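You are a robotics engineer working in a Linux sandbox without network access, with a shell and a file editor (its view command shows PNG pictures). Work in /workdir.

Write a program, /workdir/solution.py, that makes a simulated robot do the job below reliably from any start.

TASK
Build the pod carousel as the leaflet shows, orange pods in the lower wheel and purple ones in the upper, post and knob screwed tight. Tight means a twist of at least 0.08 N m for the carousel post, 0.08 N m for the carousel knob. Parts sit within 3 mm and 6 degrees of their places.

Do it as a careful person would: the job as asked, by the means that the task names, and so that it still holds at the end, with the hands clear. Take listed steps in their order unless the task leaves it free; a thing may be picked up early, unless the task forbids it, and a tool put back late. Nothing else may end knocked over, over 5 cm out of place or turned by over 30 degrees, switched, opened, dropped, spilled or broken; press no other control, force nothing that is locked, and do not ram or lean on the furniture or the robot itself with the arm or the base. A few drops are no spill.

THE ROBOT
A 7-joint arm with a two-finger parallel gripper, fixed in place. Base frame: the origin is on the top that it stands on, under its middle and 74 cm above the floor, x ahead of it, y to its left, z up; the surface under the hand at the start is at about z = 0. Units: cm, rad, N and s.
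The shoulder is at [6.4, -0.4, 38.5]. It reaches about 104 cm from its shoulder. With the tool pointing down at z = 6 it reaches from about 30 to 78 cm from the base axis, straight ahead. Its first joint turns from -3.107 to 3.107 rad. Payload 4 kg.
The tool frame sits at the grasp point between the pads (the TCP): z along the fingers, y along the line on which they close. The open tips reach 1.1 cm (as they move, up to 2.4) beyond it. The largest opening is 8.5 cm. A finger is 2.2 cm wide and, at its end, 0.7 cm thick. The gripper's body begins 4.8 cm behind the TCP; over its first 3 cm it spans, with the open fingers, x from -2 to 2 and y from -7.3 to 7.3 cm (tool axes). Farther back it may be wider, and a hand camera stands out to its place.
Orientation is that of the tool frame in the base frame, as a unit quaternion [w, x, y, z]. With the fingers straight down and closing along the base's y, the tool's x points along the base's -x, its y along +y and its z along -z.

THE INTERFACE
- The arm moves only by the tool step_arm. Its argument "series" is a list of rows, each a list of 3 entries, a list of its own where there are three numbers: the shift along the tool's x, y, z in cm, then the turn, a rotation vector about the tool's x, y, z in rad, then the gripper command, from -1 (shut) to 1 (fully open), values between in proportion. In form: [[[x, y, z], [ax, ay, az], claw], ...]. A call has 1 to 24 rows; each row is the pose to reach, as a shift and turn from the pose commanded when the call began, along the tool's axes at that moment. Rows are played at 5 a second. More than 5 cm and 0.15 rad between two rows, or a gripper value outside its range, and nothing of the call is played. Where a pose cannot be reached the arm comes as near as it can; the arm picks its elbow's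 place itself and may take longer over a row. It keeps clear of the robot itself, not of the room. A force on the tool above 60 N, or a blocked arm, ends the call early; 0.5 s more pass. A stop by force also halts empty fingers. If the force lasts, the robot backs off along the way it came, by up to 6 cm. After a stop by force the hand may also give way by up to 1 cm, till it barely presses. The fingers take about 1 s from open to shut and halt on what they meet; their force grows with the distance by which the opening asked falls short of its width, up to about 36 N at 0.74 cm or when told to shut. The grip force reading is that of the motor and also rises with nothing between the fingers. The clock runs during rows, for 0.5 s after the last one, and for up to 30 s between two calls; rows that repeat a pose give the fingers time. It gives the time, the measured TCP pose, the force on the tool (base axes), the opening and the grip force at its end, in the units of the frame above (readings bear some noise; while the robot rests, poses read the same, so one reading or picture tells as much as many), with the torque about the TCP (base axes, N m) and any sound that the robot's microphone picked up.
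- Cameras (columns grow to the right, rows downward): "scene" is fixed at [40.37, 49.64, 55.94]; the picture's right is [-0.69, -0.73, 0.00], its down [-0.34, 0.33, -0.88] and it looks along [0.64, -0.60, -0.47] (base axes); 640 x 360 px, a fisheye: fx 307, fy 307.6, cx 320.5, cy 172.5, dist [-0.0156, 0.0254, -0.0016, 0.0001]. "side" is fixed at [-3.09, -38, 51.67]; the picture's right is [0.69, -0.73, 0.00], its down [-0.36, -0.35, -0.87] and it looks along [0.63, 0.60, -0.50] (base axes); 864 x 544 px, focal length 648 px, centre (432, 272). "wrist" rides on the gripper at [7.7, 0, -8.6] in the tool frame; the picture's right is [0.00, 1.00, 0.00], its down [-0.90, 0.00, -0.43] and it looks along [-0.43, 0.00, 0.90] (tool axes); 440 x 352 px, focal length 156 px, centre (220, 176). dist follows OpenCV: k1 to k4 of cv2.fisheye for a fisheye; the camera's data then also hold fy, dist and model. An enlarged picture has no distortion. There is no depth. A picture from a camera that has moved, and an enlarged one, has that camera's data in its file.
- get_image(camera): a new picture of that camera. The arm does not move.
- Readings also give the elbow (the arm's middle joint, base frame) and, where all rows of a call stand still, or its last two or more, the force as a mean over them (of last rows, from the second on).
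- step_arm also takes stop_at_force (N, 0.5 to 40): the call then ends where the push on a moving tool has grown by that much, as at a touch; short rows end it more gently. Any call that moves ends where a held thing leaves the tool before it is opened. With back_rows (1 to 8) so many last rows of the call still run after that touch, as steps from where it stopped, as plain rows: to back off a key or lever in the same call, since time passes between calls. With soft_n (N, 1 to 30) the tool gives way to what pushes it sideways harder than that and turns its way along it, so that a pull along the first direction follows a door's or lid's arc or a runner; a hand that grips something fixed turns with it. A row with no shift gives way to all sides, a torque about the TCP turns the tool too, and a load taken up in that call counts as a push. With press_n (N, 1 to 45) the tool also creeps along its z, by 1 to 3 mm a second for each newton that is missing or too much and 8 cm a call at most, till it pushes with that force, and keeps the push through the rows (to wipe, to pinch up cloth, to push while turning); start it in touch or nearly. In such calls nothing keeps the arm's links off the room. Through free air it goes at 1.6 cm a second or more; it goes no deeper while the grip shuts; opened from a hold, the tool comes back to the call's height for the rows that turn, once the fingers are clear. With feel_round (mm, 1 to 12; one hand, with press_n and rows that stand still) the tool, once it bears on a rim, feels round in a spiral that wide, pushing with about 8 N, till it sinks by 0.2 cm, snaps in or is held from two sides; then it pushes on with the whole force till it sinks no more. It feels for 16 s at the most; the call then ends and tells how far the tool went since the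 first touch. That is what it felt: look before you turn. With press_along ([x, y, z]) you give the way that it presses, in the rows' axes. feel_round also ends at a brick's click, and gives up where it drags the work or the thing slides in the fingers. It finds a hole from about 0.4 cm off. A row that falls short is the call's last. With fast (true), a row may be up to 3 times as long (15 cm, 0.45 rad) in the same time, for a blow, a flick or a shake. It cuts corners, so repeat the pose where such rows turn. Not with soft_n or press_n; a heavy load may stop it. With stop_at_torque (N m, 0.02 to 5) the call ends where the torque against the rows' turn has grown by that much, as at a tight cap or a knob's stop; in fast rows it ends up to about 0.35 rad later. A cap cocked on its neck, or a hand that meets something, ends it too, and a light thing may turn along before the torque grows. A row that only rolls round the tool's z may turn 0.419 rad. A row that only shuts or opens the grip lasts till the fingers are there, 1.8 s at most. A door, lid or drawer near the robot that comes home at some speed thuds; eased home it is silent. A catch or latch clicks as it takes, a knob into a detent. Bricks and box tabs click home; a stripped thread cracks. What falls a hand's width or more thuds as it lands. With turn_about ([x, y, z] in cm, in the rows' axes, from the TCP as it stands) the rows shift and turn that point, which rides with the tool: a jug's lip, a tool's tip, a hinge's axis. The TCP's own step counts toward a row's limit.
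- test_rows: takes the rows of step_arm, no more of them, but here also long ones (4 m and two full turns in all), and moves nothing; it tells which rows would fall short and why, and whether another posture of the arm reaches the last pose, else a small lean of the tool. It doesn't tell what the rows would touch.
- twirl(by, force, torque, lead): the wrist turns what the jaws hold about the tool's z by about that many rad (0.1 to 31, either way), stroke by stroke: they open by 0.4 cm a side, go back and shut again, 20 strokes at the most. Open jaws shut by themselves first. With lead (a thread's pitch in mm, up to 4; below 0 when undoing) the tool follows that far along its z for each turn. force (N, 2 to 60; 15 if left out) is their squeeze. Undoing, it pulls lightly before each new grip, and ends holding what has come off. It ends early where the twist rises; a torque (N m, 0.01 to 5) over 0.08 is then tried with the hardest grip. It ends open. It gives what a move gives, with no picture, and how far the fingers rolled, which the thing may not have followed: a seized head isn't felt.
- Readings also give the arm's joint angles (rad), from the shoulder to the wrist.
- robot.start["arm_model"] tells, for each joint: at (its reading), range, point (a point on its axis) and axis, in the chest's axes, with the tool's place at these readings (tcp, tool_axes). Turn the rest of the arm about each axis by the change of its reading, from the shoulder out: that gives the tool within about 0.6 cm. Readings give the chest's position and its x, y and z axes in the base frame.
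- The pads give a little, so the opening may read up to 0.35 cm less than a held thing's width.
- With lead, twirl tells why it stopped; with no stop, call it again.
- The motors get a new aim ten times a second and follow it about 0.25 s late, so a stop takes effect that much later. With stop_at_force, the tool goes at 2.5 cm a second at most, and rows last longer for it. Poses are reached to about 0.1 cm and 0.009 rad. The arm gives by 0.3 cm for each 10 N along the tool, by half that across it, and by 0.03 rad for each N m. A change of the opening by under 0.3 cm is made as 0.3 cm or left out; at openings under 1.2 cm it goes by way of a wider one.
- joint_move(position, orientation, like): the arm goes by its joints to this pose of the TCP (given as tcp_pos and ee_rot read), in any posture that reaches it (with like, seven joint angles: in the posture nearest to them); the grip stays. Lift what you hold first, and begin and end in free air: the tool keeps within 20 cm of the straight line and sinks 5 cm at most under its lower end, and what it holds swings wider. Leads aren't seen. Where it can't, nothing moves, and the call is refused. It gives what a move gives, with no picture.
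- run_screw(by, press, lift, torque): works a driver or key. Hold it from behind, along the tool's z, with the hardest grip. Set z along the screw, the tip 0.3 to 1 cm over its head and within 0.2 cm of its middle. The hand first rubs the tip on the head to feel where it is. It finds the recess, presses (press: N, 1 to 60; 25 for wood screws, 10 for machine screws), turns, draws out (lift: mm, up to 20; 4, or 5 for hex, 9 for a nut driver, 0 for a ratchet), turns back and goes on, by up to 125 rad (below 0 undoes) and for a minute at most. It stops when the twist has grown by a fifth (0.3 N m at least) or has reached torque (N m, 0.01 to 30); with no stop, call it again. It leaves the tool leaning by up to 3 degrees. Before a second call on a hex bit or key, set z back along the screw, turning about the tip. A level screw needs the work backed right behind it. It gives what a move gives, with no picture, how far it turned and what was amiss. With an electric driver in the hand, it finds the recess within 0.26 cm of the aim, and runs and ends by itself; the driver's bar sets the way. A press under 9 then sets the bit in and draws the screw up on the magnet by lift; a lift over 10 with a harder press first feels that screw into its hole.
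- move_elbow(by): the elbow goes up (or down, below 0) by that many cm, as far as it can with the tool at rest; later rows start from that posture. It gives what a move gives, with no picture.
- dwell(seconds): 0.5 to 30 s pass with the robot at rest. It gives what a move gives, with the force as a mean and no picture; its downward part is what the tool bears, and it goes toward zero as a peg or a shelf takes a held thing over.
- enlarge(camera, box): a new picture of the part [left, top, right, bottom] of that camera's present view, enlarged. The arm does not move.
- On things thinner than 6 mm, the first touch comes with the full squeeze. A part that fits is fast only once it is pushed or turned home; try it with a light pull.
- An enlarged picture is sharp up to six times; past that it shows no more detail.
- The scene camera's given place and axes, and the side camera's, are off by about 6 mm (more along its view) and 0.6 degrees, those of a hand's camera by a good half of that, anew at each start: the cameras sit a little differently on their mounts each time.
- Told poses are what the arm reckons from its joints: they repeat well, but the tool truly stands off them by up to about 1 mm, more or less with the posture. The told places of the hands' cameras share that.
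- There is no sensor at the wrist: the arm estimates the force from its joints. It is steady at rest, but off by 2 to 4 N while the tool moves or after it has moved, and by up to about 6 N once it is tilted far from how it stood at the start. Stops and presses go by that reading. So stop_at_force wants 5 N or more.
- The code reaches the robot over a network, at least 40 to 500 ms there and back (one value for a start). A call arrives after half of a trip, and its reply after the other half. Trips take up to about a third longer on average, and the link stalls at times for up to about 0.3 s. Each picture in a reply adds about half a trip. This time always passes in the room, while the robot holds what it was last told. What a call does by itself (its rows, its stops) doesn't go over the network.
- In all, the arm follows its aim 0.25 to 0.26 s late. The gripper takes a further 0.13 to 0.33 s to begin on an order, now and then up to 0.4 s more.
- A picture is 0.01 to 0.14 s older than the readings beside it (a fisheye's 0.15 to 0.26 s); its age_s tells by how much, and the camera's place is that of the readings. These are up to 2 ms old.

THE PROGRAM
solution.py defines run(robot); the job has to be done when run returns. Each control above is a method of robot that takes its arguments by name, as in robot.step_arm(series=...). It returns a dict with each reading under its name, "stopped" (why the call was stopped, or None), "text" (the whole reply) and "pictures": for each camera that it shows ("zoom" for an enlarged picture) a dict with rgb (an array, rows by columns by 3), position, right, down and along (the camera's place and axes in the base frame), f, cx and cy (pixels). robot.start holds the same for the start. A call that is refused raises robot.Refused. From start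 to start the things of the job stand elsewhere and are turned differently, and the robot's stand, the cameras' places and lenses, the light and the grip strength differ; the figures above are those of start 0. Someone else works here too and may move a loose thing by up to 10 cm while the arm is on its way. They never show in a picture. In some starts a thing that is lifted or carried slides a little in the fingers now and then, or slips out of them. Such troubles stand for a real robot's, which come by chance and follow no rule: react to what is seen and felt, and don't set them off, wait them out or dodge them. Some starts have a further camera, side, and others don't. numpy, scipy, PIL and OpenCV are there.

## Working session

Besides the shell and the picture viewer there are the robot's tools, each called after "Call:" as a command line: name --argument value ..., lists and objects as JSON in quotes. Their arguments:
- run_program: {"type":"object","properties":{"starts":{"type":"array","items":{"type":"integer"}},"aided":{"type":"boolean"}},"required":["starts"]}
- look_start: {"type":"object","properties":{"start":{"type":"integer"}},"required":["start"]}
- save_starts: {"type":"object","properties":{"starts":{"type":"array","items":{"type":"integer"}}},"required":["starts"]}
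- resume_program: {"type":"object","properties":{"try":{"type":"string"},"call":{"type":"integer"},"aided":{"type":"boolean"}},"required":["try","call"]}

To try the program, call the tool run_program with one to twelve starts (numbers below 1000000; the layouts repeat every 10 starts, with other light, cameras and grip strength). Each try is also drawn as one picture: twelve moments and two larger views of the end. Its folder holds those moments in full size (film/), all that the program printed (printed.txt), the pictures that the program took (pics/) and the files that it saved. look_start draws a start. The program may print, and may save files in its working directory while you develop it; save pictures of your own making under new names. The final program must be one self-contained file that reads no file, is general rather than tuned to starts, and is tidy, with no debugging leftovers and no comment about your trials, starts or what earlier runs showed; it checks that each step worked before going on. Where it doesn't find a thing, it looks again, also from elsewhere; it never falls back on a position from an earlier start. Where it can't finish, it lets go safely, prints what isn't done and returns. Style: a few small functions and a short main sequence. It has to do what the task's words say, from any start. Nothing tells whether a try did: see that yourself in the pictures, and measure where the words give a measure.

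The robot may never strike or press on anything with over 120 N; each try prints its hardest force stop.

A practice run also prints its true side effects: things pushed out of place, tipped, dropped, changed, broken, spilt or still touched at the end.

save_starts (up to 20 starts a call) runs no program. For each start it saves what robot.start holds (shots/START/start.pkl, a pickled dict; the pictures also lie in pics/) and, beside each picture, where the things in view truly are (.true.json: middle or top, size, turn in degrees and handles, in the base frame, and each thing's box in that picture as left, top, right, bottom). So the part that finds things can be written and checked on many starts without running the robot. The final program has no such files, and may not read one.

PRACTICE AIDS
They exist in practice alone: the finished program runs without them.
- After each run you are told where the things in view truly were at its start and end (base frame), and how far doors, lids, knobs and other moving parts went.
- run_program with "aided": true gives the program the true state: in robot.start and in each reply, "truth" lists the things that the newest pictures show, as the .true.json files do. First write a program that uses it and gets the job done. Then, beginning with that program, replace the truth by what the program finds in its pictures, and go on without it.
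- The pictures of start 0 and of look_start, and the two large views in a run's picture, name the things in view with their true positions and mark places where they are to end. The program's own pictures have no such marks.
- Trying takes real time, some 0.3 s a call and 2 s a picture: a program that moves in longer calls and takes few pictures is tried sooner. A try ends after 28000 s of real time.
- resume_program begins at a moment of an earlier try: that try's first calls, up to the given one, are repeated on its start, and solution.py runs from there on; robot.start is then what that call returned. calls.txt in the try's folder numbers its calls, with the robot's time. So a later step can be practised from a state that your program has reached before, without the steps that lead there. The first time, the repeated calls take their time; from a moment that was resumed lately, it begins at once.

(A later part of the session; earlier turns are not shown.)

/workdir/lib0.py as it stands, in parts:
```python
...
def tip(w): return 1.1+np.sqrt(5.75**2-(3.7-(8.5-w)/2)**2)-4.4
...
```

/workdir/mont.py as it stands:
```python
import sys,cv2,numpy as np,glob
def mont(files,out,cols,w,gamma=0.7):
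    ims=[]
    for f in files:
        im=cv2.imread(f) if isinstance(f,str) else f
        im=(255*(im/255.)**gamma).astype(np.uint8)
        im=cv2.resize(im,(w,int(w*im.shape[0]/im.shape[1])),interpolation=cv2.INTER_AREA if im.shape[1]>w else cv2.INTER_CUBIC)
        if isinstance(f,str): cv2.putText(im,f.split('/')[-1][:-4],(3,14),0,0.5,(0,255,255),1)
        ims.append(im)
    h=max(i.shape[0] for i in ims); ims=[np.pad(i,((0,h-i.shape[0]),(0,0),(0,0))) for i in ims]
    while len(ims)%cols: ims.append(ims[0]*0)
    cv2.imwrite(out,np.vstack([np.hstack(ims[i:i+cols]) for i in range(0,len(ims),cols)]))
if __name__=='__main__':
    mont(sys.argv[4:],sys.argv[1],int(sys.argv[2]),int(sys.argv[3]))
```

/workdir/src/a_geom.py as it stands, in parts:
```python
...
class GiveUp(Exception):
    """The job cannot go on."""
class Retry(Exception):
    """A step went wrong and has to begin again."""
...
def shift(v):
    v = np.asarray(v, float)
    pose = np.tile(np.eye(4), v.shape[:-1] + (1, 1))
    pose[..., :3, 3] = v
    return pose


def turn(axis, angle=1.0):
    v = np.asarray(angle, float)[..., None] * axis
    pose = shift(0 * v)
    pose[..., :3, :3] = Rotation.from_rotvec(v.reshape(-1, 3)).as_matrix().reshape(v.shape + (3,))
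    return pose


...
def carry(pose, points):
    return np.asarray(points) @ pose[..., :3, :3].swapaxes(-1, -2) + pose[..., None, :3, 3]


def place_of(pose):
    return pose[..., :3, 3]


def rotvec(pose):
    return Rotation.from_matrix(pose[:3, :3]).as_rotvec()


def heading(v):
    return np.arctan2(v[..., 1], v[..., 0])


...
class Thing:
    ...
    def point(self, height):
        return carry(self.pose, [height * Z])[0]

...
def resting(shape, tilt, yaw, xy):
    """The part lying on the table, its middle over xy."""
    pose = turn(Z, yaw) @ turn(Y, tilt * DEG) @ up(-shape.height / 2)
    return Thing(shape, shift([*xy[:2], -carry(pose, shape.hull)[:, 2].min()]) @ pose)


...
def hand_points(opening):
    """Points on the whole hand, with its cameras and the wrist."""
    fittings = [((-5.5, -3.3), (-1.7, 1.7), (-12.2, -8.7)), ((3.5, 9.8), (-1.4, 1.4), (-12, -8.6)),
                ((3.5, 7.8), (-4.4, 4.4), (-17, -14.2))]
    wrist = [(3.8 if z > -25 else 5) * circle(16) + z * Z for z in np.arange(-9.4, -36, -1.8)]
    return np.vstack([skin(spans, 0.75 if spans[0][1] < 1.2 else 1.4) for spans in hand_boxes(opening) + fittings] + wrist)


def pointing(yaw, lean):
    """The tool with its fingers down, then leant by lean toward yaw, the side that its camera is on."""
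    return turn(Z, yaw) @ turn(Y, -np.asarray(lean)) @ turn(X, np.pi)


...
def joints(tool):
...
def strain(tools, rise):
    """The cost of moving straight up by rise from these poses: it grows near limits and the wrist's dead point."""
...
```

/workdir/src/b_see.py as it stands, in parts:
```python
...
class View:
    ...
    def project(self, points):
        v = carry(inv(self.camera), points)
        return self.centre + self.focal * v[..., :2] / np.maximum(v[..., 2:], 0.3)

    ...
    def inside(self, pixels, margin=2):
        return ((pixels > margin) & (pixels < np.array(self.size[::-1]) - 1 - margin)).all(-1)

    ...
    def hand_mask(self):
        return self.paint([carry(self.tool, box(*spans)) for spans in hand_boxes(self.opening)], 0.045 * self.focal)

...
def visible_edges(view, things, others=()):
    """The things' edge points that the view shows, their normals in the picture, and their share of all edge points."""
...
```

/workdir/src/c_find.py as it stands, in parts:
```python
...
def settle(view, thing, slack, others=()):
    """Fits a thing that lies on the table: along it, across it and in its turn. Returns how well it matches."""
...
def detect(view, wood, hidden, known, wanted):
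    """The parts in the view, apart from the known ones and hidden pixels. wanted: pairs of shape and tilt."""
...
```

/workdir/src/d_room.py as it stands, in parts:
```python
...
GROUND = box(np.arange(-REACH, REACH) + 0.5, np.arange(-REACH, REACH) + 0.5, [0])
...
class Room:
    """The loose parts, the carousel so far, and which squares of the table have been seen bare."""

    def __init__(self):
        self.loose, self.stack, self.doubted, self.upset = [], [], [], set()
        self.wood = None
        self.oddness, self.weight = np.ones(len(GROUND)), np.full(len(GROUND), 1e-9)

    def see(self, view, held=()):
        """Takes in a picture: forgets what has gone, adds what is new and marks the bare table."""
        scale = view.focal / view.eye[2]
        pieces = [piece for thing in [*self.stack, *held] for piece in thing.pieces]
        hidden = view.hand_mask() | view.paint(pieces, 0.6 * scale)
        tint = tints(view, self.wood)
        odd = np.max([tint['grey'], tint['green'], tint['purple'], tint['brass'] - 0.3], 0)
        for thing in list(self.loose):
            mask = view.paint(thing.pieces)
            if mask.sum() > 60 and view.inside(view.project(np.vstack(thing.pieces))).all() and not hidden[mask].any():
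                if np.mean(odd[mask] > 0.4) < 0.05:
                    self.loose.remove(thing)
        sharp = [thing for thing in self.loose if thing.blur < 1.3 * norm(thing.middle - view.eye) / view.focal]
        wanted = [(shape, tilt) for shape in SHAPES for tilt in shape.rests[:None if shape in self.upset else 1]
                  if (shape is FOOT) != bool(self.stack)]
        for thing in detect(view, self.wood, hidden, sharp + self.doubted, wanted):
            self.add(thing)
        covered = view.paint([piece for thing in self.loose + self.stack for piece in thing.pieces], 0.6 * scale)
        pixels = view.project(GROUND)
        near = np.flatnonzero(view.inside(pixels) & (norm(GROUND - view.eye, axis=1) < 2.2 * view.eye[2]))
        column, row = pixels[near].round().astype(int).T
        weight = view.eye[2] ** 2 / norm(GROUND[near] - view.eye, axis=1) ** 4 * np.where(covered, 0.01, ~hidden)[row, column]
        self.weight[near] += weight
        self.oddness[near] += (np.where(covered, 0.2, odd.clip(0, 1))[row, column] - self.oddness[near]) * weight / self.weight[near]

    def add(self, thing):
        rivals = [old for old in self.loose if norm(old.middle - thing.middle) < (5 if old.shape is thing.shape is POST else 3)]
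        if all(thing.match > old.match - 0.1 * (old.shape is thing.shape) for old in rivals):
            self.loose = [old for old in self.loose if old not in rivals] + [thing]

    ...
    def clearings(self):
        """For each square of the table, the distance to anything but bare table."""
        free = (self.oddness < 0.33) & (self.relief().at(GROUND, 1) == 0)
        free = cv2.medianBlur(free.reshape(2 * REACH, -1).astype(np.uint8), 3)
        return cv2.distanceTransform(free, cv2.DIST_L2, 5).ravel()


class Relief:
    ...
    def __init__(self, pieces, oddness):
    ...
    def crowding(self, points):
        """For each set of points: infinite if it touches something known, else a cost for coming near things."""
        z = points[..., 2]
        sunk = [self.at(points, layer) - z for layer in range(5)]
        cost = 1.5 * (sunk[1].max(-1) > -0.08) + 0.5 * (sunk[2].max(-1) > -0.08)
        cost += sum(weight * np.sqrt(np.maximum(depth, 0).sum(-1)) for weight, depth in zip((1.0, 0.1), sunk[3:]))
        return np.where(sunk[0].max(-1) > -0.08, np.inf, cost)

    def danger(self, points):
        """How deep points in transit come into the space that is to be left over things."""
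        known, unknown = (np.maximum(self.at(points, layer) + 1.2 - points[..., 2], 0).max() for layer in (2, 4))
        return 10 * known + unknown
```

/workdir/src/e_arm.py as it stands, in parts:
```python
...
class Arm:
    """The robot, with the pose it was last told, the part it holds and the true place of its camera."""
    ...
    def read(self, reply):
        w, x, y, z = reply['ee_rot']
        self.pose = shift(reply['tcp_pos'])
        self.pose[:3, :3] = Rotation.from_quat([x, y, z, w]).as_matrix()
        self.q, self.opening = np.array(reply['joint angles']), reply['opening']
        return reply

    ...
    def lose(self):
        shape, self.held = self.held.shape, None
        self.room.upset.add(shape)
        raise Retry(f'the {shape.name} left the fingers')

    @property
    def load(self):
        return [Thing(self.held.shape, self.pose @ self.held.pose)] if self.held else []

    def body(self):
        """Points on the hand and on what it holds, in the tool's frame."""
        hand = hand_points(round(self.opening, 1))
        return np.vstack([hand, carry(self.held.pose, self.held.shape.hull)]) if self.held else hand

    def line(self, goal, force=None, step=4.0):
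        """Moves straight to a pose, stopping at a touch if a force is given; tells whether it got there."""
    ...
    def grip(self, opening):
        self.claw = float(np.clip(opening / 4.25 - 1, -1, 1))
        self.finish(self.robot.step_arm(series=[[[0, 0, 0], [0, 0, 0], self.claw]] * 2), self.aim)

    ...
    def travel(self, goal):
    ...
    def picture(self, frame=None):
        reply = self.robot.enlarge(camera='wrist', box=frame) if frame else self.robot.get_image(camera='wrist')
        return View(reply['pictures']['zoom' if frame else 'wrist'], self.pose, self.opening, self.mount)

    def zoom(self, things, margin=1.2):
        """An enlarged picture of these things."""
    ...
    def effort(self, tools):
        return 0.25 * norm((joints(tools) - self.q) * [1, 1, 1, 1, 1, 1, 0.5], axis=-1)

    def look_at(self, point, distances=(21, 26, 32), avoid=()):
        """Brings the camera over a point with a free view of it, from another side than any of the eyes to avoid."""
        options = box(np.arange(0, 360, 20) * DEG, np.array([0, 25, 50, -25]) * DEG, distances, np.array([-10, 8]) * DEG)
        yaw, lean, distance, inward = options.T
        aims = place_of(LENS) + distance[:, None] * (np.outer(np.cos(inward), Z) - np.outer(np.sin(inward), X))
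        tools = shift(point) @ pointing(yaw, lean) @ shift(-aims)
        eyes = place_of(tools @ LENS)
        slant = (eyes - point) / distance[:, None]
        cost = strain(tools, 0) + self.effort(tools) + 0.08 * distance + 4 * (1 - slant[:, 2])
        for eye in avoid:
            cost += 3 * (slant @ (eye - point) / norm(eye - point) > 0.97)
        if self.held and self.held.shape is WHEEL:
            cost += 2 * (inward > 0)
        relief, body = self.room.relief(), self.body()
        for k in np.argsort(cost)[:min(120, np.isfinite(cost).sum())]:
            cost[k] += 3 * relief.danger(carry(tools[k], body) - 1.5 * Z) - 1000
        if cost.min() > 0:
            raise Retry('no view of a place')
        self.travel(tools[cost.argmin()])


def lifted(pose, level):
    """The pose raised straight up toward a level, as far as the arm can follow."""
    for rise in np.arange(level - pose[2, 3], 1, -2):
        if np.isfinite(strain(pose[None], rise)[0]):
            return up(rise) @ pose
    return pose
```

View /workdir/tmp/m.png

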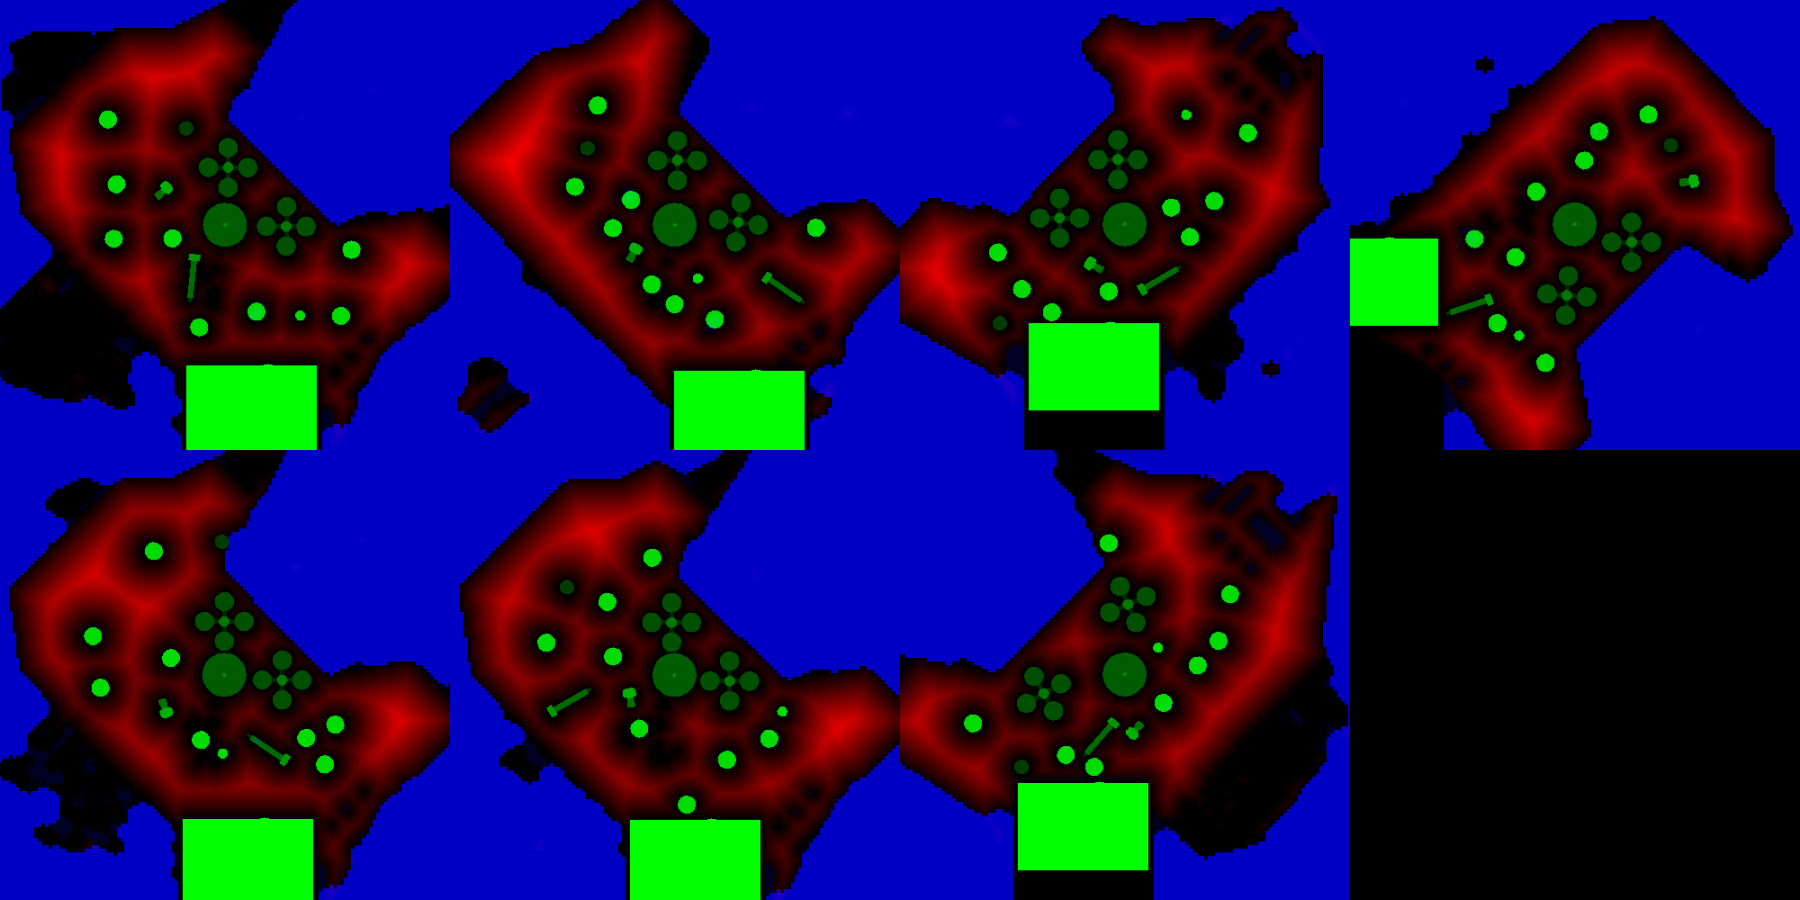

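```bash
cd /workdir && cat > src/f_job.py <<'E'


# ---------------------------------------------------------------- getting one's bearings

def sweep(arm, xy, yaws, frames):
    """Pictures taken while the hand turns round high over a place."""
    out = np.subtract(xy[:2], SHOULDER[:2])
    xy = SHOULDER[:2] + out * np.clip(norm(out), 32, 58) / norm(out)
    views = []
    for yaw in yaws:
        arm.travel(shift([*xy, 38]) @ pointing(heading(out) + yaw * DEG, 0))
        views += [arm.picture(frame) for frame in frames]
    return views


def wood_colour(views, point, share):
    """The table's colour round a point, taken at this percentile of the pixels there."""
    ground = GROUND[norm(GROUND - point * [1, 1, 0], axis=1) < 30]
    samples = []
    for view in views:
        pixels = view.project(ground)
        column, row = pixels[view.inside(pixels)].astype(int).T
        samples.append(view.image[row, column, 1:][~view.hand_mask()[row, column]])
    return np.percentile(np.vstack(samples), share, axis=0)


def find_foot(arm):
    here = place_of(arm.pose)
    arm.line(lifted(arm.aim, 36))
    for angle, frames in product((0, 25, -25, 50, -50), ([None], TILES)):
        place = carry(turn(Z, angle * DEG), [here])[0]
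        views = sweep(arm, place, (-135, -45, 45, 135), frames)
        wood = wood_colour(views, place, 70)
        feet = [foot for view in views for foot in detect(view, wood, view.hand_mask(), [], [(FOOT, 0)])]
        for foot in sorted(feet, key=lambda foot: -foot.match)[:2]:
            sweep(arm, foot.middle, [-144], [])
            view = arm.zoom([foot], 3)
            if settle(view, foot, 1.0) and fit(view, [foot], [0.3, 0.3, 0.8, 0, 0, 0]) > 0.4:
                return foot
    raise GiveUp('the foot was not found')


def calibrate(arm, foot):
    """Finds the camera's true place on the hand, from how the foot looks from several sides."""
    relief, sights = arm.room.relief(), []
    for yaw, lean, aim in CALIBRATION_POSES:
        tools = shift(foot.middle) @ pointing(heading(foot.middle) + np.add(yaw, (0, 15, -15, 30, -30)) * DEG, lean * DEG) @ shift(np.negative(aim))
        safe = [tool for tool, cost in zip(tools, strain(tools, 0)) if cost < 9 and not relief.danger(carry(tool, arm.body()))]
        if safe:
            arm.travel(safe[0])
            view, seen = arm.zoom([foot]), Thing(FOOT, foot.pose)
            if fit(view, [seen], [0.5, 0.5, 0.5, 0, 0, 0]) and fit(view, [seen], [0.1, 0.1, 0.2, 0, 0, 0]) > 0.35:
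                sights.append((view.told, carry(inv(view.told), [seen.point(1)])[0]))
    if len(sights) < 5:
        raise Retry('too few views of the foot')

    def misfit(x):
        misses = []
        for told, seen in sights:
            miss, way = carry(inv(told @ shift(x[:3]) @ turn(x[3:6])), [x[6:]])[0] - seen, seen / norm(seen)
            misses.append((miss - 0.75 * way * (miss @ way)) / (0.001 * norm(seen)))
        return np.concatenate([*misses, x[:3] / 0.5, x[3:6] / 0.007, [(x[8] - 1) / 0.1]])

    x = least_squares(misfit, [0] * 6 + [*foot.point(1)], loss='soft_l1').x
    arm.mount, foot.pose = shift(x[:3]) @ turn(x[3:6]), shift([*x[6:8], 0])


def survey(arm):
    """Finds the foot, calibrates the camera on it and maps the table."""
    foot = find_foot(arm)
    views = sweep(arm, foot.middle, range(-144, 145, 72), TILES)
    for calibrated in (False, True):
        if calibrated:
            calibrate(arm, foot)
        arm.room = Room([foot], wood_colour(views, foot.middle, 58))
        for view in views:
            view.camera = view.told @ arm.mount
            arm.room.see(view)


def search(arm, shape):
    """A loose part of this shape; if none is known, looks round the table for one."""
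    room, looked = arm.room, []
    while not any(thing.shape is shape for thing in room.loose):
        places = GROUND[(room.oddness < 0.33) & (norm(GROUND - room.stack[0].middle, axis=1) < 60)]
        for place in looked:
            places = places[norm(places - place, axis=1) > 17]
        if len(places) < 20:
            raise Retry(f'no {shape.name} was found')
        looked.append(places[norm(places - room.last_seen, axis=1).argmin()])
        if len(looked) > 1:
            room.upset.add(shape)
        if arm.look_at(looked[-1], (32, 38)):
            room.see(arm.picture([95, 0, 345, 200]))
            room.see(arm.picture())
    parts = [thing for thing in room.loose if thing.shape is shape]
    if shape in (ORANGE, PURPLE):
        return max(parts, key=lambda thing: norm(thing.middle))
    return max(parts, key=lambda thing: thing.match - 0.002 * norm(thing.middle))


def locate_carousel(arm):
    """Looks down on the carousel and corrects its place and the turn of its wheels."""
    stack, eyes = arm.room.stack, []
    for attempt in range(4):
        if not arm.look_at(stack[0].point(12 if len(stack) > 1 else 2), avoid=eyes):
            break
        if attempt:
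            fit(arm.picture(), stack, [4, 4, 0, 0, 0, 0.3], arm.load)
        view = arm.zoom(stack)
        eyes.append(view.eye)
        fit(view, stack, [0.4, 0.4, 0, 0, 0, 0.1], arm.load)
        for wheel in (thing for thing in stack if thing.shape is WHEEL):
            tier = [wheel] + pods_in(wheel, stack)
            fit(view, tier, [0, 0, 0, 0, 0, 0.05], arm.load + [thing for thing in stack if thing not in tier])
        if fit(view, stack, [0.05, 0.05, 0, 0, 0, 0], arm.load) > 0.3:
            return view
    raise Retry('the carousel was not seen')


def pods_in(wheel, stack):
    return [thing for thing in stack if thing.shape in (ORANGE, PURPLE) and abs(thing.pose[2, 3] - wheel.pose[2, 3]) < 1]


# ---------------------------------------------------------------- planning holds and places

def grasps(part):
    """The tool poses that close level across the part, with the finger tips just clear of what lies under them."""
    axis, (height, width) = part.pose[:3, 2], part.shape.grip
    if abs(axis[2]) < 0.7:
        yaws, height = heading(axis) + np.array([0, np.pi]), min(height, 6)
    else:
        yaws = heading(part.pose[:3, 0]) + np.arange(45, 405, 90) * DEG if part.shape is WHEEL else SPINS
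        height = height if axis[2] > 0 else min(height, 1.5)
    yaw, lean = box(yaws, np.arange(-60, 71, 10) * DEG).T
    tools = shift(part.point(height)) @ pointing(yaw, lean) @ up(1.1 - tip(width))
    lowest = carry(tools, box((-1.1, 1.1), [0], [tip(width)]))[..., 2].min(1)
    return up(np.maximum(0, (1.05 if part.shape is WHEEL else 0.2) - lowest)) @ tools


def rate(relief, tools, opening, rise):
    """The cost of working at these tool poses and of rising from them."""
    cost = strain(tools, rise) + 1.5 * (1 + tools[:, 2, 2]) + 0.5 * np.maximum(-tools[:, 2, 0], 0)
    some = np.isfinite(cost)
    cost[some] += relief.crowding(carry(tools[some], hand_points(round(opening, 1))))
    return cost


@dataclass
class Seats:
    """Poses at which a part may be put down, their costs, and the length of the straight way down to them."""
    poses: np.ndarray
    costs: np.ndarray
    run_in: float = 0.0
    screwed: bool = False

    def best(self, relief, shape, hold):
        """The least cost, and its seat, for a part that has this pose in the hand."""
        if self.screwed and hold[2, 2] > -0.98:
            return np.inf, None
        cost = self.costs + rate(relief, self.poses @ inv(hold), shape.grip[1] + 0.8, self.run_in + 3)
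        return cost.min(), self.poses[cost.argmin()]


def carousel_seats(stack, shape):
    """Where the next part goes."""
    column = [thing for thing in stack if thing.shape not in (ORANGE, PURPLE)]
    level = sum({FOOT: 1.85, POST: 1.4}.get(thing.shape, thing.shape.height) for thing in column)
    wheels = [thing for thing in column if thing.shape is WHEEL]
    centre, spins, top = shift(place_of(stack[0].pose)), SPINS, 14.95
    if shape in (ORANGE, PURPLE):
        cups = [wheels[-1].pose @ shift(cup + 0.35 * Z) for cup in CUPS]
        taken = [pod.pose for pod in pods_in(wheels[-1], stack)]
        cups = [cup for cup in cups if all(norm(place_of(cup - pod)) > 3 for pod in taken)]
        poses = np.concatenate([cup @ turn(Z, spins) for cup in cups])
        return Seats(poses, np.zeros(len(poses)), 4.4)
    if shape is WHEEL and wheels:
        spins = heading(wheels[0].pose[:3, 0]) + np.arange(4) * 90 * DEG
    level, top = {POST: (1.85, 2.8), KNOB: (13.95, top)}.get(shape, (level, top))
    return Seats(centre @ up(level) @ turn(Z, spins), 0 * spins, top - level, shape in (POST, KNOB))


def table_seats(room, part, tilt):
    """Bare places, handy for the arm, where the part can be put down to be taken again."""
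    spare = room.clearings() - (7 if tilt % 180 and part.shape is POST else part.shape.radius)
    cost = (0.015 * norm(GROUND - part.middle, axis=1) + 0.3 * np.maximum(7 - spare, 0) + 99 * (spare < 1.5)
            + 0.15 * np.maximum(abs(norm(GROUND - SHOULDER * X, axis=1) - 45) - 13, 0))
    poses, costs = [], []
    for _ in range(6):
        k = cost.argmin()
        poses += [resting(part.shape, tilt, spin, GROUND[k]).pose for spin in SPINS[::2]]
        costs += [cost[k]] * len(SPINS[::2])
        cost[norm(GROUND - GROUND[k], axis=1) < 10] = 99
    return Seats(np.array(poses), np.array(costs), 4.0)


def plan_grasp(arm, part):
    """The tool pose and opening with which to take the part, if possible so that it can go straight to its place."""
    room, shape, tools = arm.room, part.shape, grasps(part)
    relief, cleared = room.relief(), room.relief(part)
    openings = shape.grip[1] + np.array([1.6, 0.9])
    costs = np.array([rate(relief, tools, opening, HOVER) for opening in openings]) + [[0], [0.7]] + arm.effort(up(HOVER) @ tools)
    lying = [tilt for tilt in shape.rests if tilt % 180]
    for tilt in [None, 0] + lying:
        seats = carousel_seats(room.stack, shape) if tilt is None else table_seats(room, part, tilt)
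        total, known = costs.copy(), {}
        for k in np.flatnonzero(np.isfinite(costs.min(0))):
            hold = inv(tools[k]) @ part.pose
            key = tuple(hold[:3, 2].round(2) + 0)
            if key not in known:
                known[key] = seats.best(cleared, shape, hold)[0]
            total[:, k] += known[key]
        if total.min() < np.isfinite(costs.min()) * (np.nan_to_num(costs.min()) + 9):
            width, k = np.unravel_index(total.argmin(), total.shape)
            return tools[k], openings[width]
    return None, None


# ---------------------------------------------------------------- handling

def confirm(arm, part):
    """Looks at the part and its neighbours from where the hand is; returns it as it lies now, if it is there."""
    room = arm.room
    room.see(arm.picture())
    near = [thing for thing in room.loose if thing.shape is part.shape and norm(thing.middle - part.middle) < 2.5]
    if near:
        view = arm.zoom(near, 1.5)
        others = [thing for thing in room.loose + room.stack if thing is not near[0] and norm(thing.middle - part.middle) < 20]
        seen = Thing(part.shape, near[0].pose)
        settle(view, seen, 0.35, others)
        if settle(view, seen, 0.08, others) > 0.33 and visible_edges(view, [seen], others)[2] > 0.4:
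            near[0].pose, near[0].match, near[0].blur = seen.pose, seen.match, seen.blur
            return near[0]


def examine(arm, part):
    """Looks at a doubtful part from two sides, and forgets it if it does not show."""
    eyes = []
    while len(eyes) < 2 and arm.look_at(part.middle, avoid=eyes):
        if confirm(arm, part):
            return
        eyes.append(place_of(arm.pose @ LENS))
    for thing in [thing for thing in arm.room.loose if thing.shape is part.shape and norm(thing.middle - part.middle) < 2.5]:
        arm.room.loose.remove(thing)
        arm.room.doubted.append(thing)


def take(arm, shape):
    """Lifts a part of this shape off the table."""
    part = None
    for _ in range(8):
        fresh, part = bool(part), part or search(arm, shape)
        arm.room.last_seen = part.middle
        tool, opening = plan_grasp(arm, part)
        way = inv(arm.aim) @ up(HOVER) @ tool if opening else None
        if fresh and opening and norm(place_of(way)) < 1.5 and norm(rotvec(way)) < 0.15:
            break
        if opening:
            arm.grip(max(opening, 6.5))
            arm.travel(up(HOVER) @ tool)
        doubtful, part = part, confirm(arm, part) if opening else None
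        if not part:
            examine(arm, doubtful)
    else:
        raise Retry(f'found no hold on the {shape.name}')
    arm.grip(opening)
    arm.line(up(HOVER - 0.5) @ tool)
    if not arm.line(tool, force=6):
        arm.line(up(HOVER) @ tool)
        raise Retry(f'met something on the way to the {shape.name}')
    arm.grip(shape.grip[1] - 0.3 if shape in (ORANGE, PURPLE) else 0)
    arm.room.loose.remove(part)
    arm.held = Thing(shape, inv(tool) @ part.pose)
    arm.line(up(HOVER) @ tool)
    check_hold(arm)


def check_hold(arm):
    """Measures how the part sits in the fingers; returns how far that is from what was believed."""
    held, view = arm.held, arm.zoom(arm.load, 1.5)
    pivot, fits = shift(place_of(up(tip(arm.opening) - 1.1))), []
    for pitch, drop in product((0, 0.2, -0.2, 0.45, -0.45), (0, 0.7)):
        seen = Thing(held.shape, up(-drop) @ arm.pose @ pivot @ turn(Y, pitch) @ inv(pivot) @ held.pose)
        axis = arm.pose[:3, :3].T @ seen.pose[:3, 2]
        axes, spin = arm.pose @ turn(Y, np.arctan2(axis[0], axis[2])), 0.04 * (held.shape is WHEEL)
        fit(view, [seen], [0.25, 0.04, 0.25, 0, 0.06, spin], axes=axes)
        seen.match = fit(view, [seen], [0.06, 0.02, 0.06, 0, 0.02, spin / 3], axes=axes)
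        fits.append(seen)
        if seen.match > 0.42:
            break
    seen = max(fits, key=lambda thing: thing.match - 0.04 * (thing is not fits[0]))
    if seen.match < 0.25:
        arm.lose()
    before, held.pose = held.pose, inv(arm.pose) @ seen.pose
    return norm(carry(before, held.shape.hull) - carry(held.pose, held.shape.hull), axis=1).max()


def lower(arm, seats, gap):
    """Brings the held part down onto the best of the seats, to end gap above it; returns the seat and the height left."""
    for _ in range(4):
        cost, seat = seats.best(arm.room.relief(), arm.held.shape, arm.held.pose)
        if not np.isfinite(cost):
            raise Retry(f'no way to put the {arm.held.shape.name} down')
        arm.travel(up(seats.run_in + 2) @ seat @ inv(arm.held.pose))
        if check_hold(arm) < 0.5:
            break
    tool = seat @ inv(arm.held.pose)
    arm.line(up(seats.run_in + 0.8) @ tool)
    arm.line(up(gap) @ tool, force=6)
    return seat, arm.load[0].pose[2, 3] - seat[2, 3]


def release(arm, rise):
    shape, arm.held = arm.held.shape, None
    arm.grip(shape.grip[1] + 0.8)
    arm.line(up(rise) @ arm.aim)


def set_aside(arm):
    """Puts the held part on the table, upright if the hold allows it."""
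    part, relief = arm.load[0], arm.room.relief()
    options = [table_seats(arm.room, part, tilt) for tilt in sorted(part.shape.rests) if tilt < 180]
    costs = [seats.best(relief, part.shape, arm.held.pose)[0] + 9 * k for k, seats in enumerate(options)]
    part.pose, _ = lower(arm, options[np.argmin(costs)], -0.03)
    part.match = 0.5
    release(arm, HOVER)
    arm.room.upset.add(part.shape)
    arm.room.loose.append(part)


def screw(arm):
    """Turns the held part down its thread until it is tight."""
    shape, arm.held = arm.held.shape, None
    for _ in range(5):
        reply = arm.read(arm.robot.twirl(by=31, force=20, torque=TIGHT, lead=1.25 if shape is POST else 1.0))
        if 'rose' in reply['text']:
            break
    arm.aim = arm.pose
    arm.grip(shape.grip[1] + 1.6)
    arm.line(up(HOVER) @ arm.aim)


def mount(arm):
    """Puts the held part in its place on the carousel."""
    shape, stack = arm.held.shape, arm.room.stack
    for _ in range(4):
        locate_carousel(arm)
        seats = carousel_seats(stack, shape)
        seat, left = lower(arm, seats, 0.15 if shape in (ORANGE, PURPLE) else 0.2 if seats.screwed else -0.03)
        if left < (0.8 if seats.screwed else 0.35):
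            break
        arm.line(up(seats.run_in + 2 - left) @ arm.aim)
    else:
        raise Retry(f'the {shape.name} did not go into place')
    if seats.screwed:
        screw(arm)
    else:
        release(arm, max(seats.run_in + 2, 5))
    stack.append(Thing(shape, seat))


def install(arm, shape):
    """Fetches a part and mounts it, taking it afresh where the first hold does not suit."""
    for _ in range(8):
        try:
            if not arm.held:
                take(arm, shape)
            if carousel_seats(arm.room.stack, shape).best(arm.room.relief(), shape, arm.held.pose)[0] < 12:
                return mount(arm)
            set_aside(arm)
        except Retry as trouble:
            print('again:', trouble)
    raise GiveUp(f'the {shape.name} could not be mounted')


TILES = [[0, 24, 220, 200], [220, 24, 440, 200]]
CALIBRATION_POSES = [(135, 0, (7.7, 0, 33)), (120, 0, (0, 0, 14)), (70, 0, (7, 9, 15)), (30, 25, (0, 0, 19)),
                     (0, 0, (10, 0, 17)), (-50, 0, (1, 0, 13)), (-90, 0, (7, -9, 15)), (-120, 25, (3, 0, 15))]
SPINS = np.arange(0, 360, 15) * DEG
HOVER, TIGHT = 7.0, 0.15
ORDER = [POST, BEARING, WHEEL] + 4 * [ORANGE] + [SLEEVE, WHEEL] + 4 * [PURPLE] + [KNOB]


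def run(robot):
    arm = Arm(robot, Room([], None))
    survey(arm)
    for shape in ORDER:
        install(arm, shape)
    locate_carousel(arm)
E
python3 - <<'E'
s=open('/workdir/src/d_room.py').read()
s=s.replace("""    def __init__(self):
        self.loose, self.stack, self.doubted, self.upset = [], [], [], set()
        self.wood = None
""","""    def __init__(self, stack, wood):
        self.stack, self.wood = stack, wood
        self.loose, self.doubted, self.upset = [], [], set()
        self.last_seen = stack[0].middle if stack else None
""")
s=s.replace("""for shape in SHAPES for tilt in shape.rests[:None if shape in self.upset else 1]
                  if (shape is FOOT) != bool(self.stack)]""","for shape in SHAPES[1:] for tilt in shape.rests[:None if shape in self.upset else 1]]")
open('/workdir/src/d_room.py','w').write(s)
s=open('/workdir/src/e_arm.py').read()
s=s.replace("""        if cost.min() > 0:
            raise Retry('no view of a place')
        self.travel(tools[cost.argmin()])
""","""        if cost.min() > -980:
            return False
        self.travel(tools[cost.argmin()])
        return True
""")
s=s.replace("""        shape, self.held = self.held.shape, None
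        self.room.upset.add(shape)
""","""        shape, self.held = self.held.shape, None
        self.room.upset.add(shape)
        self.room.last_seen = place_of(self.pose) * [1, 1, 0]
""")
open('/workdir/src/e_arm.py','w').write(s)
E
cat > tmp/t11.py <<'E'
exec(open('dv.py').read())
RM=pickle.load(open('tmp/rooms.pkl','rb')); BY={s.name:s for s in SHAPES}
def desc(T): return 'yaw%4d lean%3d'%(np.degrees(heading(np.cross(Z,T[:3,1]))),np.degrees(np.arctan2(T[2,0],-T[2,2])))
for s in map(int,sys.argv[1:]):
    th=[Thing(BY[n],p,m) for n,p,m in RM[s][0]]; r=Room(th[:1],None); r.loose=th[1:]; r.oddness=RM[s][1]
    arm=Arm.__new__(Arm); arm.room=r; arm.held=None; arm.q=joints(shift(th[0].point(25))@pointing(0,0)); t0=time.time(); out=[]
    for sh in ORDER:
        for n in range(4):
            part=search(arm,sh); tool,op=plan_grasp(arm,part)
            if op is None: out.append(f'{sh.name[:4]} NOGRASP'); r.loose.remove(part); r.stack.append(Thing(sh,carousel_seats(r.stack,sh).poses[0])); break
            c0=rate(r.relief(),tool[None],op,HOVER)[0]; r.loose.remove(part); hold=inv(tool)@part.pose
            c,seat=carousel_seats(r.stack,sh).best(r.relief(),sh,hold); d=c<12
            if not d: c,seat=table_seats(r,part,0).best(r.relief(),sh,hold)
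            out.append('%s%s r%d l%d o%.1f %.1f/%.1f'%(sh.name[:4],'' if d else '*',norm(part.middle),np.degrees(np.arctan2(tool[2,0],-tool[2,2])).round(),op-sh.grip[1],c0,c))
            (r.stack if d else r.loose).append(Thing(sh,seat,.5))
            if d: break
    print(s,round(time.time()-t0),' | '.join(out))
E
export OMP_NUM_THREADS=1; python3 tmp/t11.py 21 22 24 > tmp/a.txt 2>&1 & python3 tmp/t11.py 25 26 27 29; wait; cat tmp/a.txt
```

```text
25 2 post* r23 l-20 o1.6 1.5/inf | post r36 l10 o1.6 0.5/0.0 | bear r86 l40 o1.6 0.9/0.4 | whee r49 l-30 o1.6 1.0/1.1 | oran r85 l30 o1.6 0.8/0.2 | oran r71 l10 o1.6 0.5/0.0 | oran r63 l0 o1.6 0.5/0.0 | oran r47 l-10 o1.6 0.6/0.1 | slee r38 l-10 o1.6 0.6/0.6 | whee r68 l20 o1.6 0.6/0.6 | purp r48 l10 o1.6 0.5/0.0 | purp r35 l-20 o1.6 0.8/0.3 | purp r32 l-20 o1.6 0.8/0.3 | purp r26 l-30 o1.6 1.4/0.5 | knob* r87 l30 o1.6 1.2/inf | knob r60 l0 o1.6 0.5/-0.0
26 2 post* r31 l-30 o1.6 2.0/1.4 | post r52 l0 o1.6 0.5/-0.0 | bear r89 l50 o0.9 73.3/0.6 | whee r51 l-30 o1.6 1.0/1.0 | oran r91 l30 o1.6 0.7/0.2 | oran r79 l10 o1.6 0.5/0.0 | oran r66 l0 o1.6 0.5/0.0 | oran r62 l-10 o1.6 0.6/0.1 | slee r32 l-30 o1.6 1.0/1.0 | whee r68 l0 o1.6 2.0/0.5 | purp r43 l-10 o1.6 0.7/0.1 | purp r38 l-20 o1.6 0.8/0.3 | purp r36 l-20 o1.6 0.8/0.3 | purp r32 l-20 o1.6 0.9/0.3 | knob* r51 l0 o1.6 1.4/1.4 | knob r61 l0 o1.6 0.5/-0.0
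27 2 post* r60 l-30 o1.6 1.0/0.9 | post r60 l0 o1.6 0.5/-0.0 | bear r86 l30 o1.6 0.7/0.7 | whee r51 l-30 o1.6 1.0/1.0 | oran r86 l40 o1.6 0.9/0.4 | oran r78 l10 o1.6 0.5/0.0 | oran r76 l10 o1.6 0.5/0.0 | oran r63 l0 o1.6 0.5/0.0 | slee r46 l10 o1.6 0.8/0.5 | whee r67 l30 o1.6 0.7/0.7 | purp r42 l-10 o1.6 0.8/0.1 | purp r38 l-20 o1.6 0.8/0.3 | purp r29 l-30 o1.6 1.0/0.5 | purp r18 l-40 o1.6 1.2/0.9 | knob* r51 l60 o1.6 3.7/inf | knob r53 l10 o1.6 0.5/0.0
29 2 post* r24 l-30 o1.6 1.4/inf | post r51 l10 o1.6 0.5/0.0 | bear r27 l-40 o1.6 1.2/0.7 | whee r62 l-40 o1.6 1.2/1.2 | oran r45 l-10 o1.6 0.6/0.1 | oran r38 l-20 o1.6 1.2/0.3 | oran r22 l-30 o1.6 1.2/0.5 | oran r16 l-40 o1.6 1.5/1.2 | slee r52 l-30 o1.6 1.0/1.0 | whee r40 l-20 o1.6 0.8/0.8 | purp r78 l40 o0.9 7.4/0.4 | purp r74 l10 o1.6 0.5/0.0 | purp r61 l0 o1.6 0.5/0.0 | purp r52 l10 o1.6 0.5/0.0 | knob NOGRASP
21 2 post* r42 l30 o1.6 1.5/1.4 | post r43 l-10 o1.6 0.6/0.1 | bear r81 l30 o1.6 0.7/0.7 | whee r51 l-30 o1.6 1.0/1.0 | oran r92 l30 o1.6 0.9/0.2 | oran r75 l10 o1.6 0.5/0.0 | oran r63 l0 o1.6 0.5/0.0 | oran r54 l10 o1.6 0.5/0.0 | slee r27 l-30 o1.6 1.0/1.0 | whee r68 l20 o1.6 0.6/0.6 | purp r50 l20 o1.6 0.6/0.1 | purp r33 l-20 o1.6 0.8/0.3 | purp r29 l-20 o1.6 1.1/0.3 | purp r27 l-30 o1.6 1.3/0.5 | knob* r67 l-20 o1.6 0.8/0.8 | knob r63 l0 o1.6 0.5/-0.0
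22 2 post* r35 l-30 o1.6 1.0/inf | post r38 l-10 o1.6 0.7/0.1 | bear r87 l40 o1.6 0.9/0.4 | whee r53 l30 o1.6 1.2/0.7 | oran r96 l40 o1.6 1.5/0.4 | oran r80 l10 o1.6 0.5/0.0 | oran r69 l0 o1.6 1.2/0.0 | oran r65 l0 o1.6 0.5/0.0 | slee r41 l-30 o1.6 1.0/1.0 | whee r74 l20 o1.6 0.6/0.6 | purp r54 l30 o1.6 0.7/0.2 | purp r46 l-10 o1.6 0.6/0.1 | purp r38 l-20 o1.6 0.8/0.3 | purp r28 l-30 o1.6 1.5/0.5 | knob* r56 l0 o1.6 2.0/1.4 | knob r51 l10 o1.6 0.5/0.0
24 2 post* r28 l-30 o1.6 1.0/1.3 | post r56 l10 o1.6 0.5/0.1 | bear r33 l-30 o1.6 1.0/1.0 | whee r43 l-30 o1.6 1.0/1.0 | oran r44 l-10 o1.6 0.6/0.1 | oran r32 l-20 o1.6 0.8/0.3 | oran r22 l-40 o1.6 1.2/1.0 | oran r21 l-40 o1.6 1.2/1.1 | slee r73 l-10 o1.6 0.6/0.6 | whee r57 l-20 o1.6 0.8/0.8 | purp r75 l10 o1.6 0.5/0.0 | purp r54 l10 o1.6 0.5/0.0 | purp r47 l-10 o1.6 0.6/0.1 | purp r42 l-10 o1.6 0.8/0.1 | knob* r28 l-30 o1.6 2.5/1.0 | knob r55 l10 o1.6 0.5/0.0
```

```bash
cd /workdir && ls -la . src tmp | head -100 && wc -l src/*.py
```

```text
.:
total 60
drwxr-xr-x  8 agent agent 4096 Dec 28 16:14 .
drwxr-xr-x 22 root  root  4096 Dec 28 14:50 ..
-rw-r--r--  1 agent agent 1027 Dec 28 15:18 dev.py
-rw-r--r--  1 agent agent 1220 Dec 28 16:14 dv.py
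-rw-r--r--  1 agent agent 3386 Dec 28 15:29 lib0.py
-rw-r--r--  1 agent agent  778 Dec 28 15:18 mont.py
drwxr-xr-x  2 agent agent 4096 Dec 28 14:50 pics
drwxr-xr-x 18 agent agent 4096 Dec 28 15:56 runs
drwxr-xr-x 22 agent agent 4096 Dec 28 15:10 shots
-rw-r--r--  1 agent agent 5468 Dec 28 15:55 solution.py
drwxr-xr-x  2 agent agent 4096 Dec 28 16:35 src
drwxr-xr-x  3 agent agent 4096 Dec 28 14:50 start0
drwxr-xr-x  2 agent agent 4096 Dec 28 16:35 tmp

src:
total 72
drwxr-xr-x 2 agent agent  4096 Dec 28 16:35 .
drwxr-xr-x 8 agent agent  4096 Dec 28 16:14 ..
-rw-r--r-- 1 agent agent 11162 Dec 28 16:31 a_geom.py
-rw-r--r-- 1 agent agent  6007 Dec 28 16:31 b_see.py
-rw-r--r-- 1 agent agent  5342 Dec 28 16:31 c_find.py
-rw-r--r-- 1 agent agent  5403 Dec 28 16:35 d_room.py
-rw-r--r-- 1 agent agent  6697 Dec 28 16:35 e_arm.py
-rw-r--r-- 1 agent agent 17487 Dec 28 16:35 f_job.py

tmp:
total 17296
drwxr-xr-x 2 agent agent    4096 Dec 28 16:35 .
drwxr-xr-x 8 agent agent    4096 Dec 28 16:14 ..
-rw-r--r-- 1 agent agent   56262 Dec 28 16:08 a.png
-rw-r--r-- 1 agent agent    1380 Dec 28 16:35 a.txt
-rw-r--r-- 1 agent agent 1182380 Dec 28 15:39 b.png
-rw-r--r-- 1 agent agent 1440322 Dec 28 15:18 c.png
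-rw-r--r-- 1 agent agent    2027 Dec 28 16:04 col.py
-rw-r--r-- 1 agent agent  434655 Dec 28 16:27 f1.pkl
-rw-r--r-- 1 agent agent  371421 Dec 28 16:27 f2.pkl
-rw-r--r-- 1 agent agent    6149 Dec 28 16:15 fits.pkl
-rw-r--r-- 1 agent agent   26420 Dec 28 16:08 lay.pkl
-rw-r--r-- 1 agent agent    1672 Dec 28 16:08 lay.py
-rw-r--r-- 1 agent agent  562577 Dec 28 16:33 m.png
-rw-r--r-- 1 agent agent 4041714 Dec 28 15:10 m_scene.png
-rw-r--r-- 1 agent agent 3177113 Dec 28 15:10 m_side.png
-rw-r--r-- 1 agent agent 2801560 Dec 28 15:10 m_wrist.png
-rw-r--r-- 1 agent agent    1414 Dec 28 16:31 mounts.pkl
-rw-r--r-- 1 agent agent 3518702 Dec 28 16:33 rooms.pkl
-rw-r--r-- 1 agent agent     460 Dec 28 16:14 t1.py
-rw-r--r-- 1 agent agent    1149 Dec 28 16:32 t10.py
-rw-r--r-- 1 agent agent    1326 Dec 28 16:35 t11.py
-rw-r--r-- 1 agent agent    1935 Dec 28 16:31 t2.py
-rw-r--r-- 1 agent agent    1228 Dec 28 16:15 t3.py
-rw-r--r-- 1 agent agent    1788 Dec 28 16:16 t4.py
-rw-r--r-- 1 agent agent     457 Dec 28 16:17 t5.py
-rw-r--r-- 1 agent agent    1208 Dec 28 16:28 t6.py
-rw-r--r-- 1 agent agent    1034 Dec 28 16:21 t7.py
-rw-r--r-- 1 agent agent    2055 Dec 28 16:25 t8.py
-rw-r--r-- 1 agent agent     682 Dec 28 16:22 t9.py
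  254 src/a_geom.py
  122 src/b_see.py
   87 src/c_find.py
   91 src/d_room.py
  135 src/e_arm.py
  389 src/f_job.py
 1078 total
```

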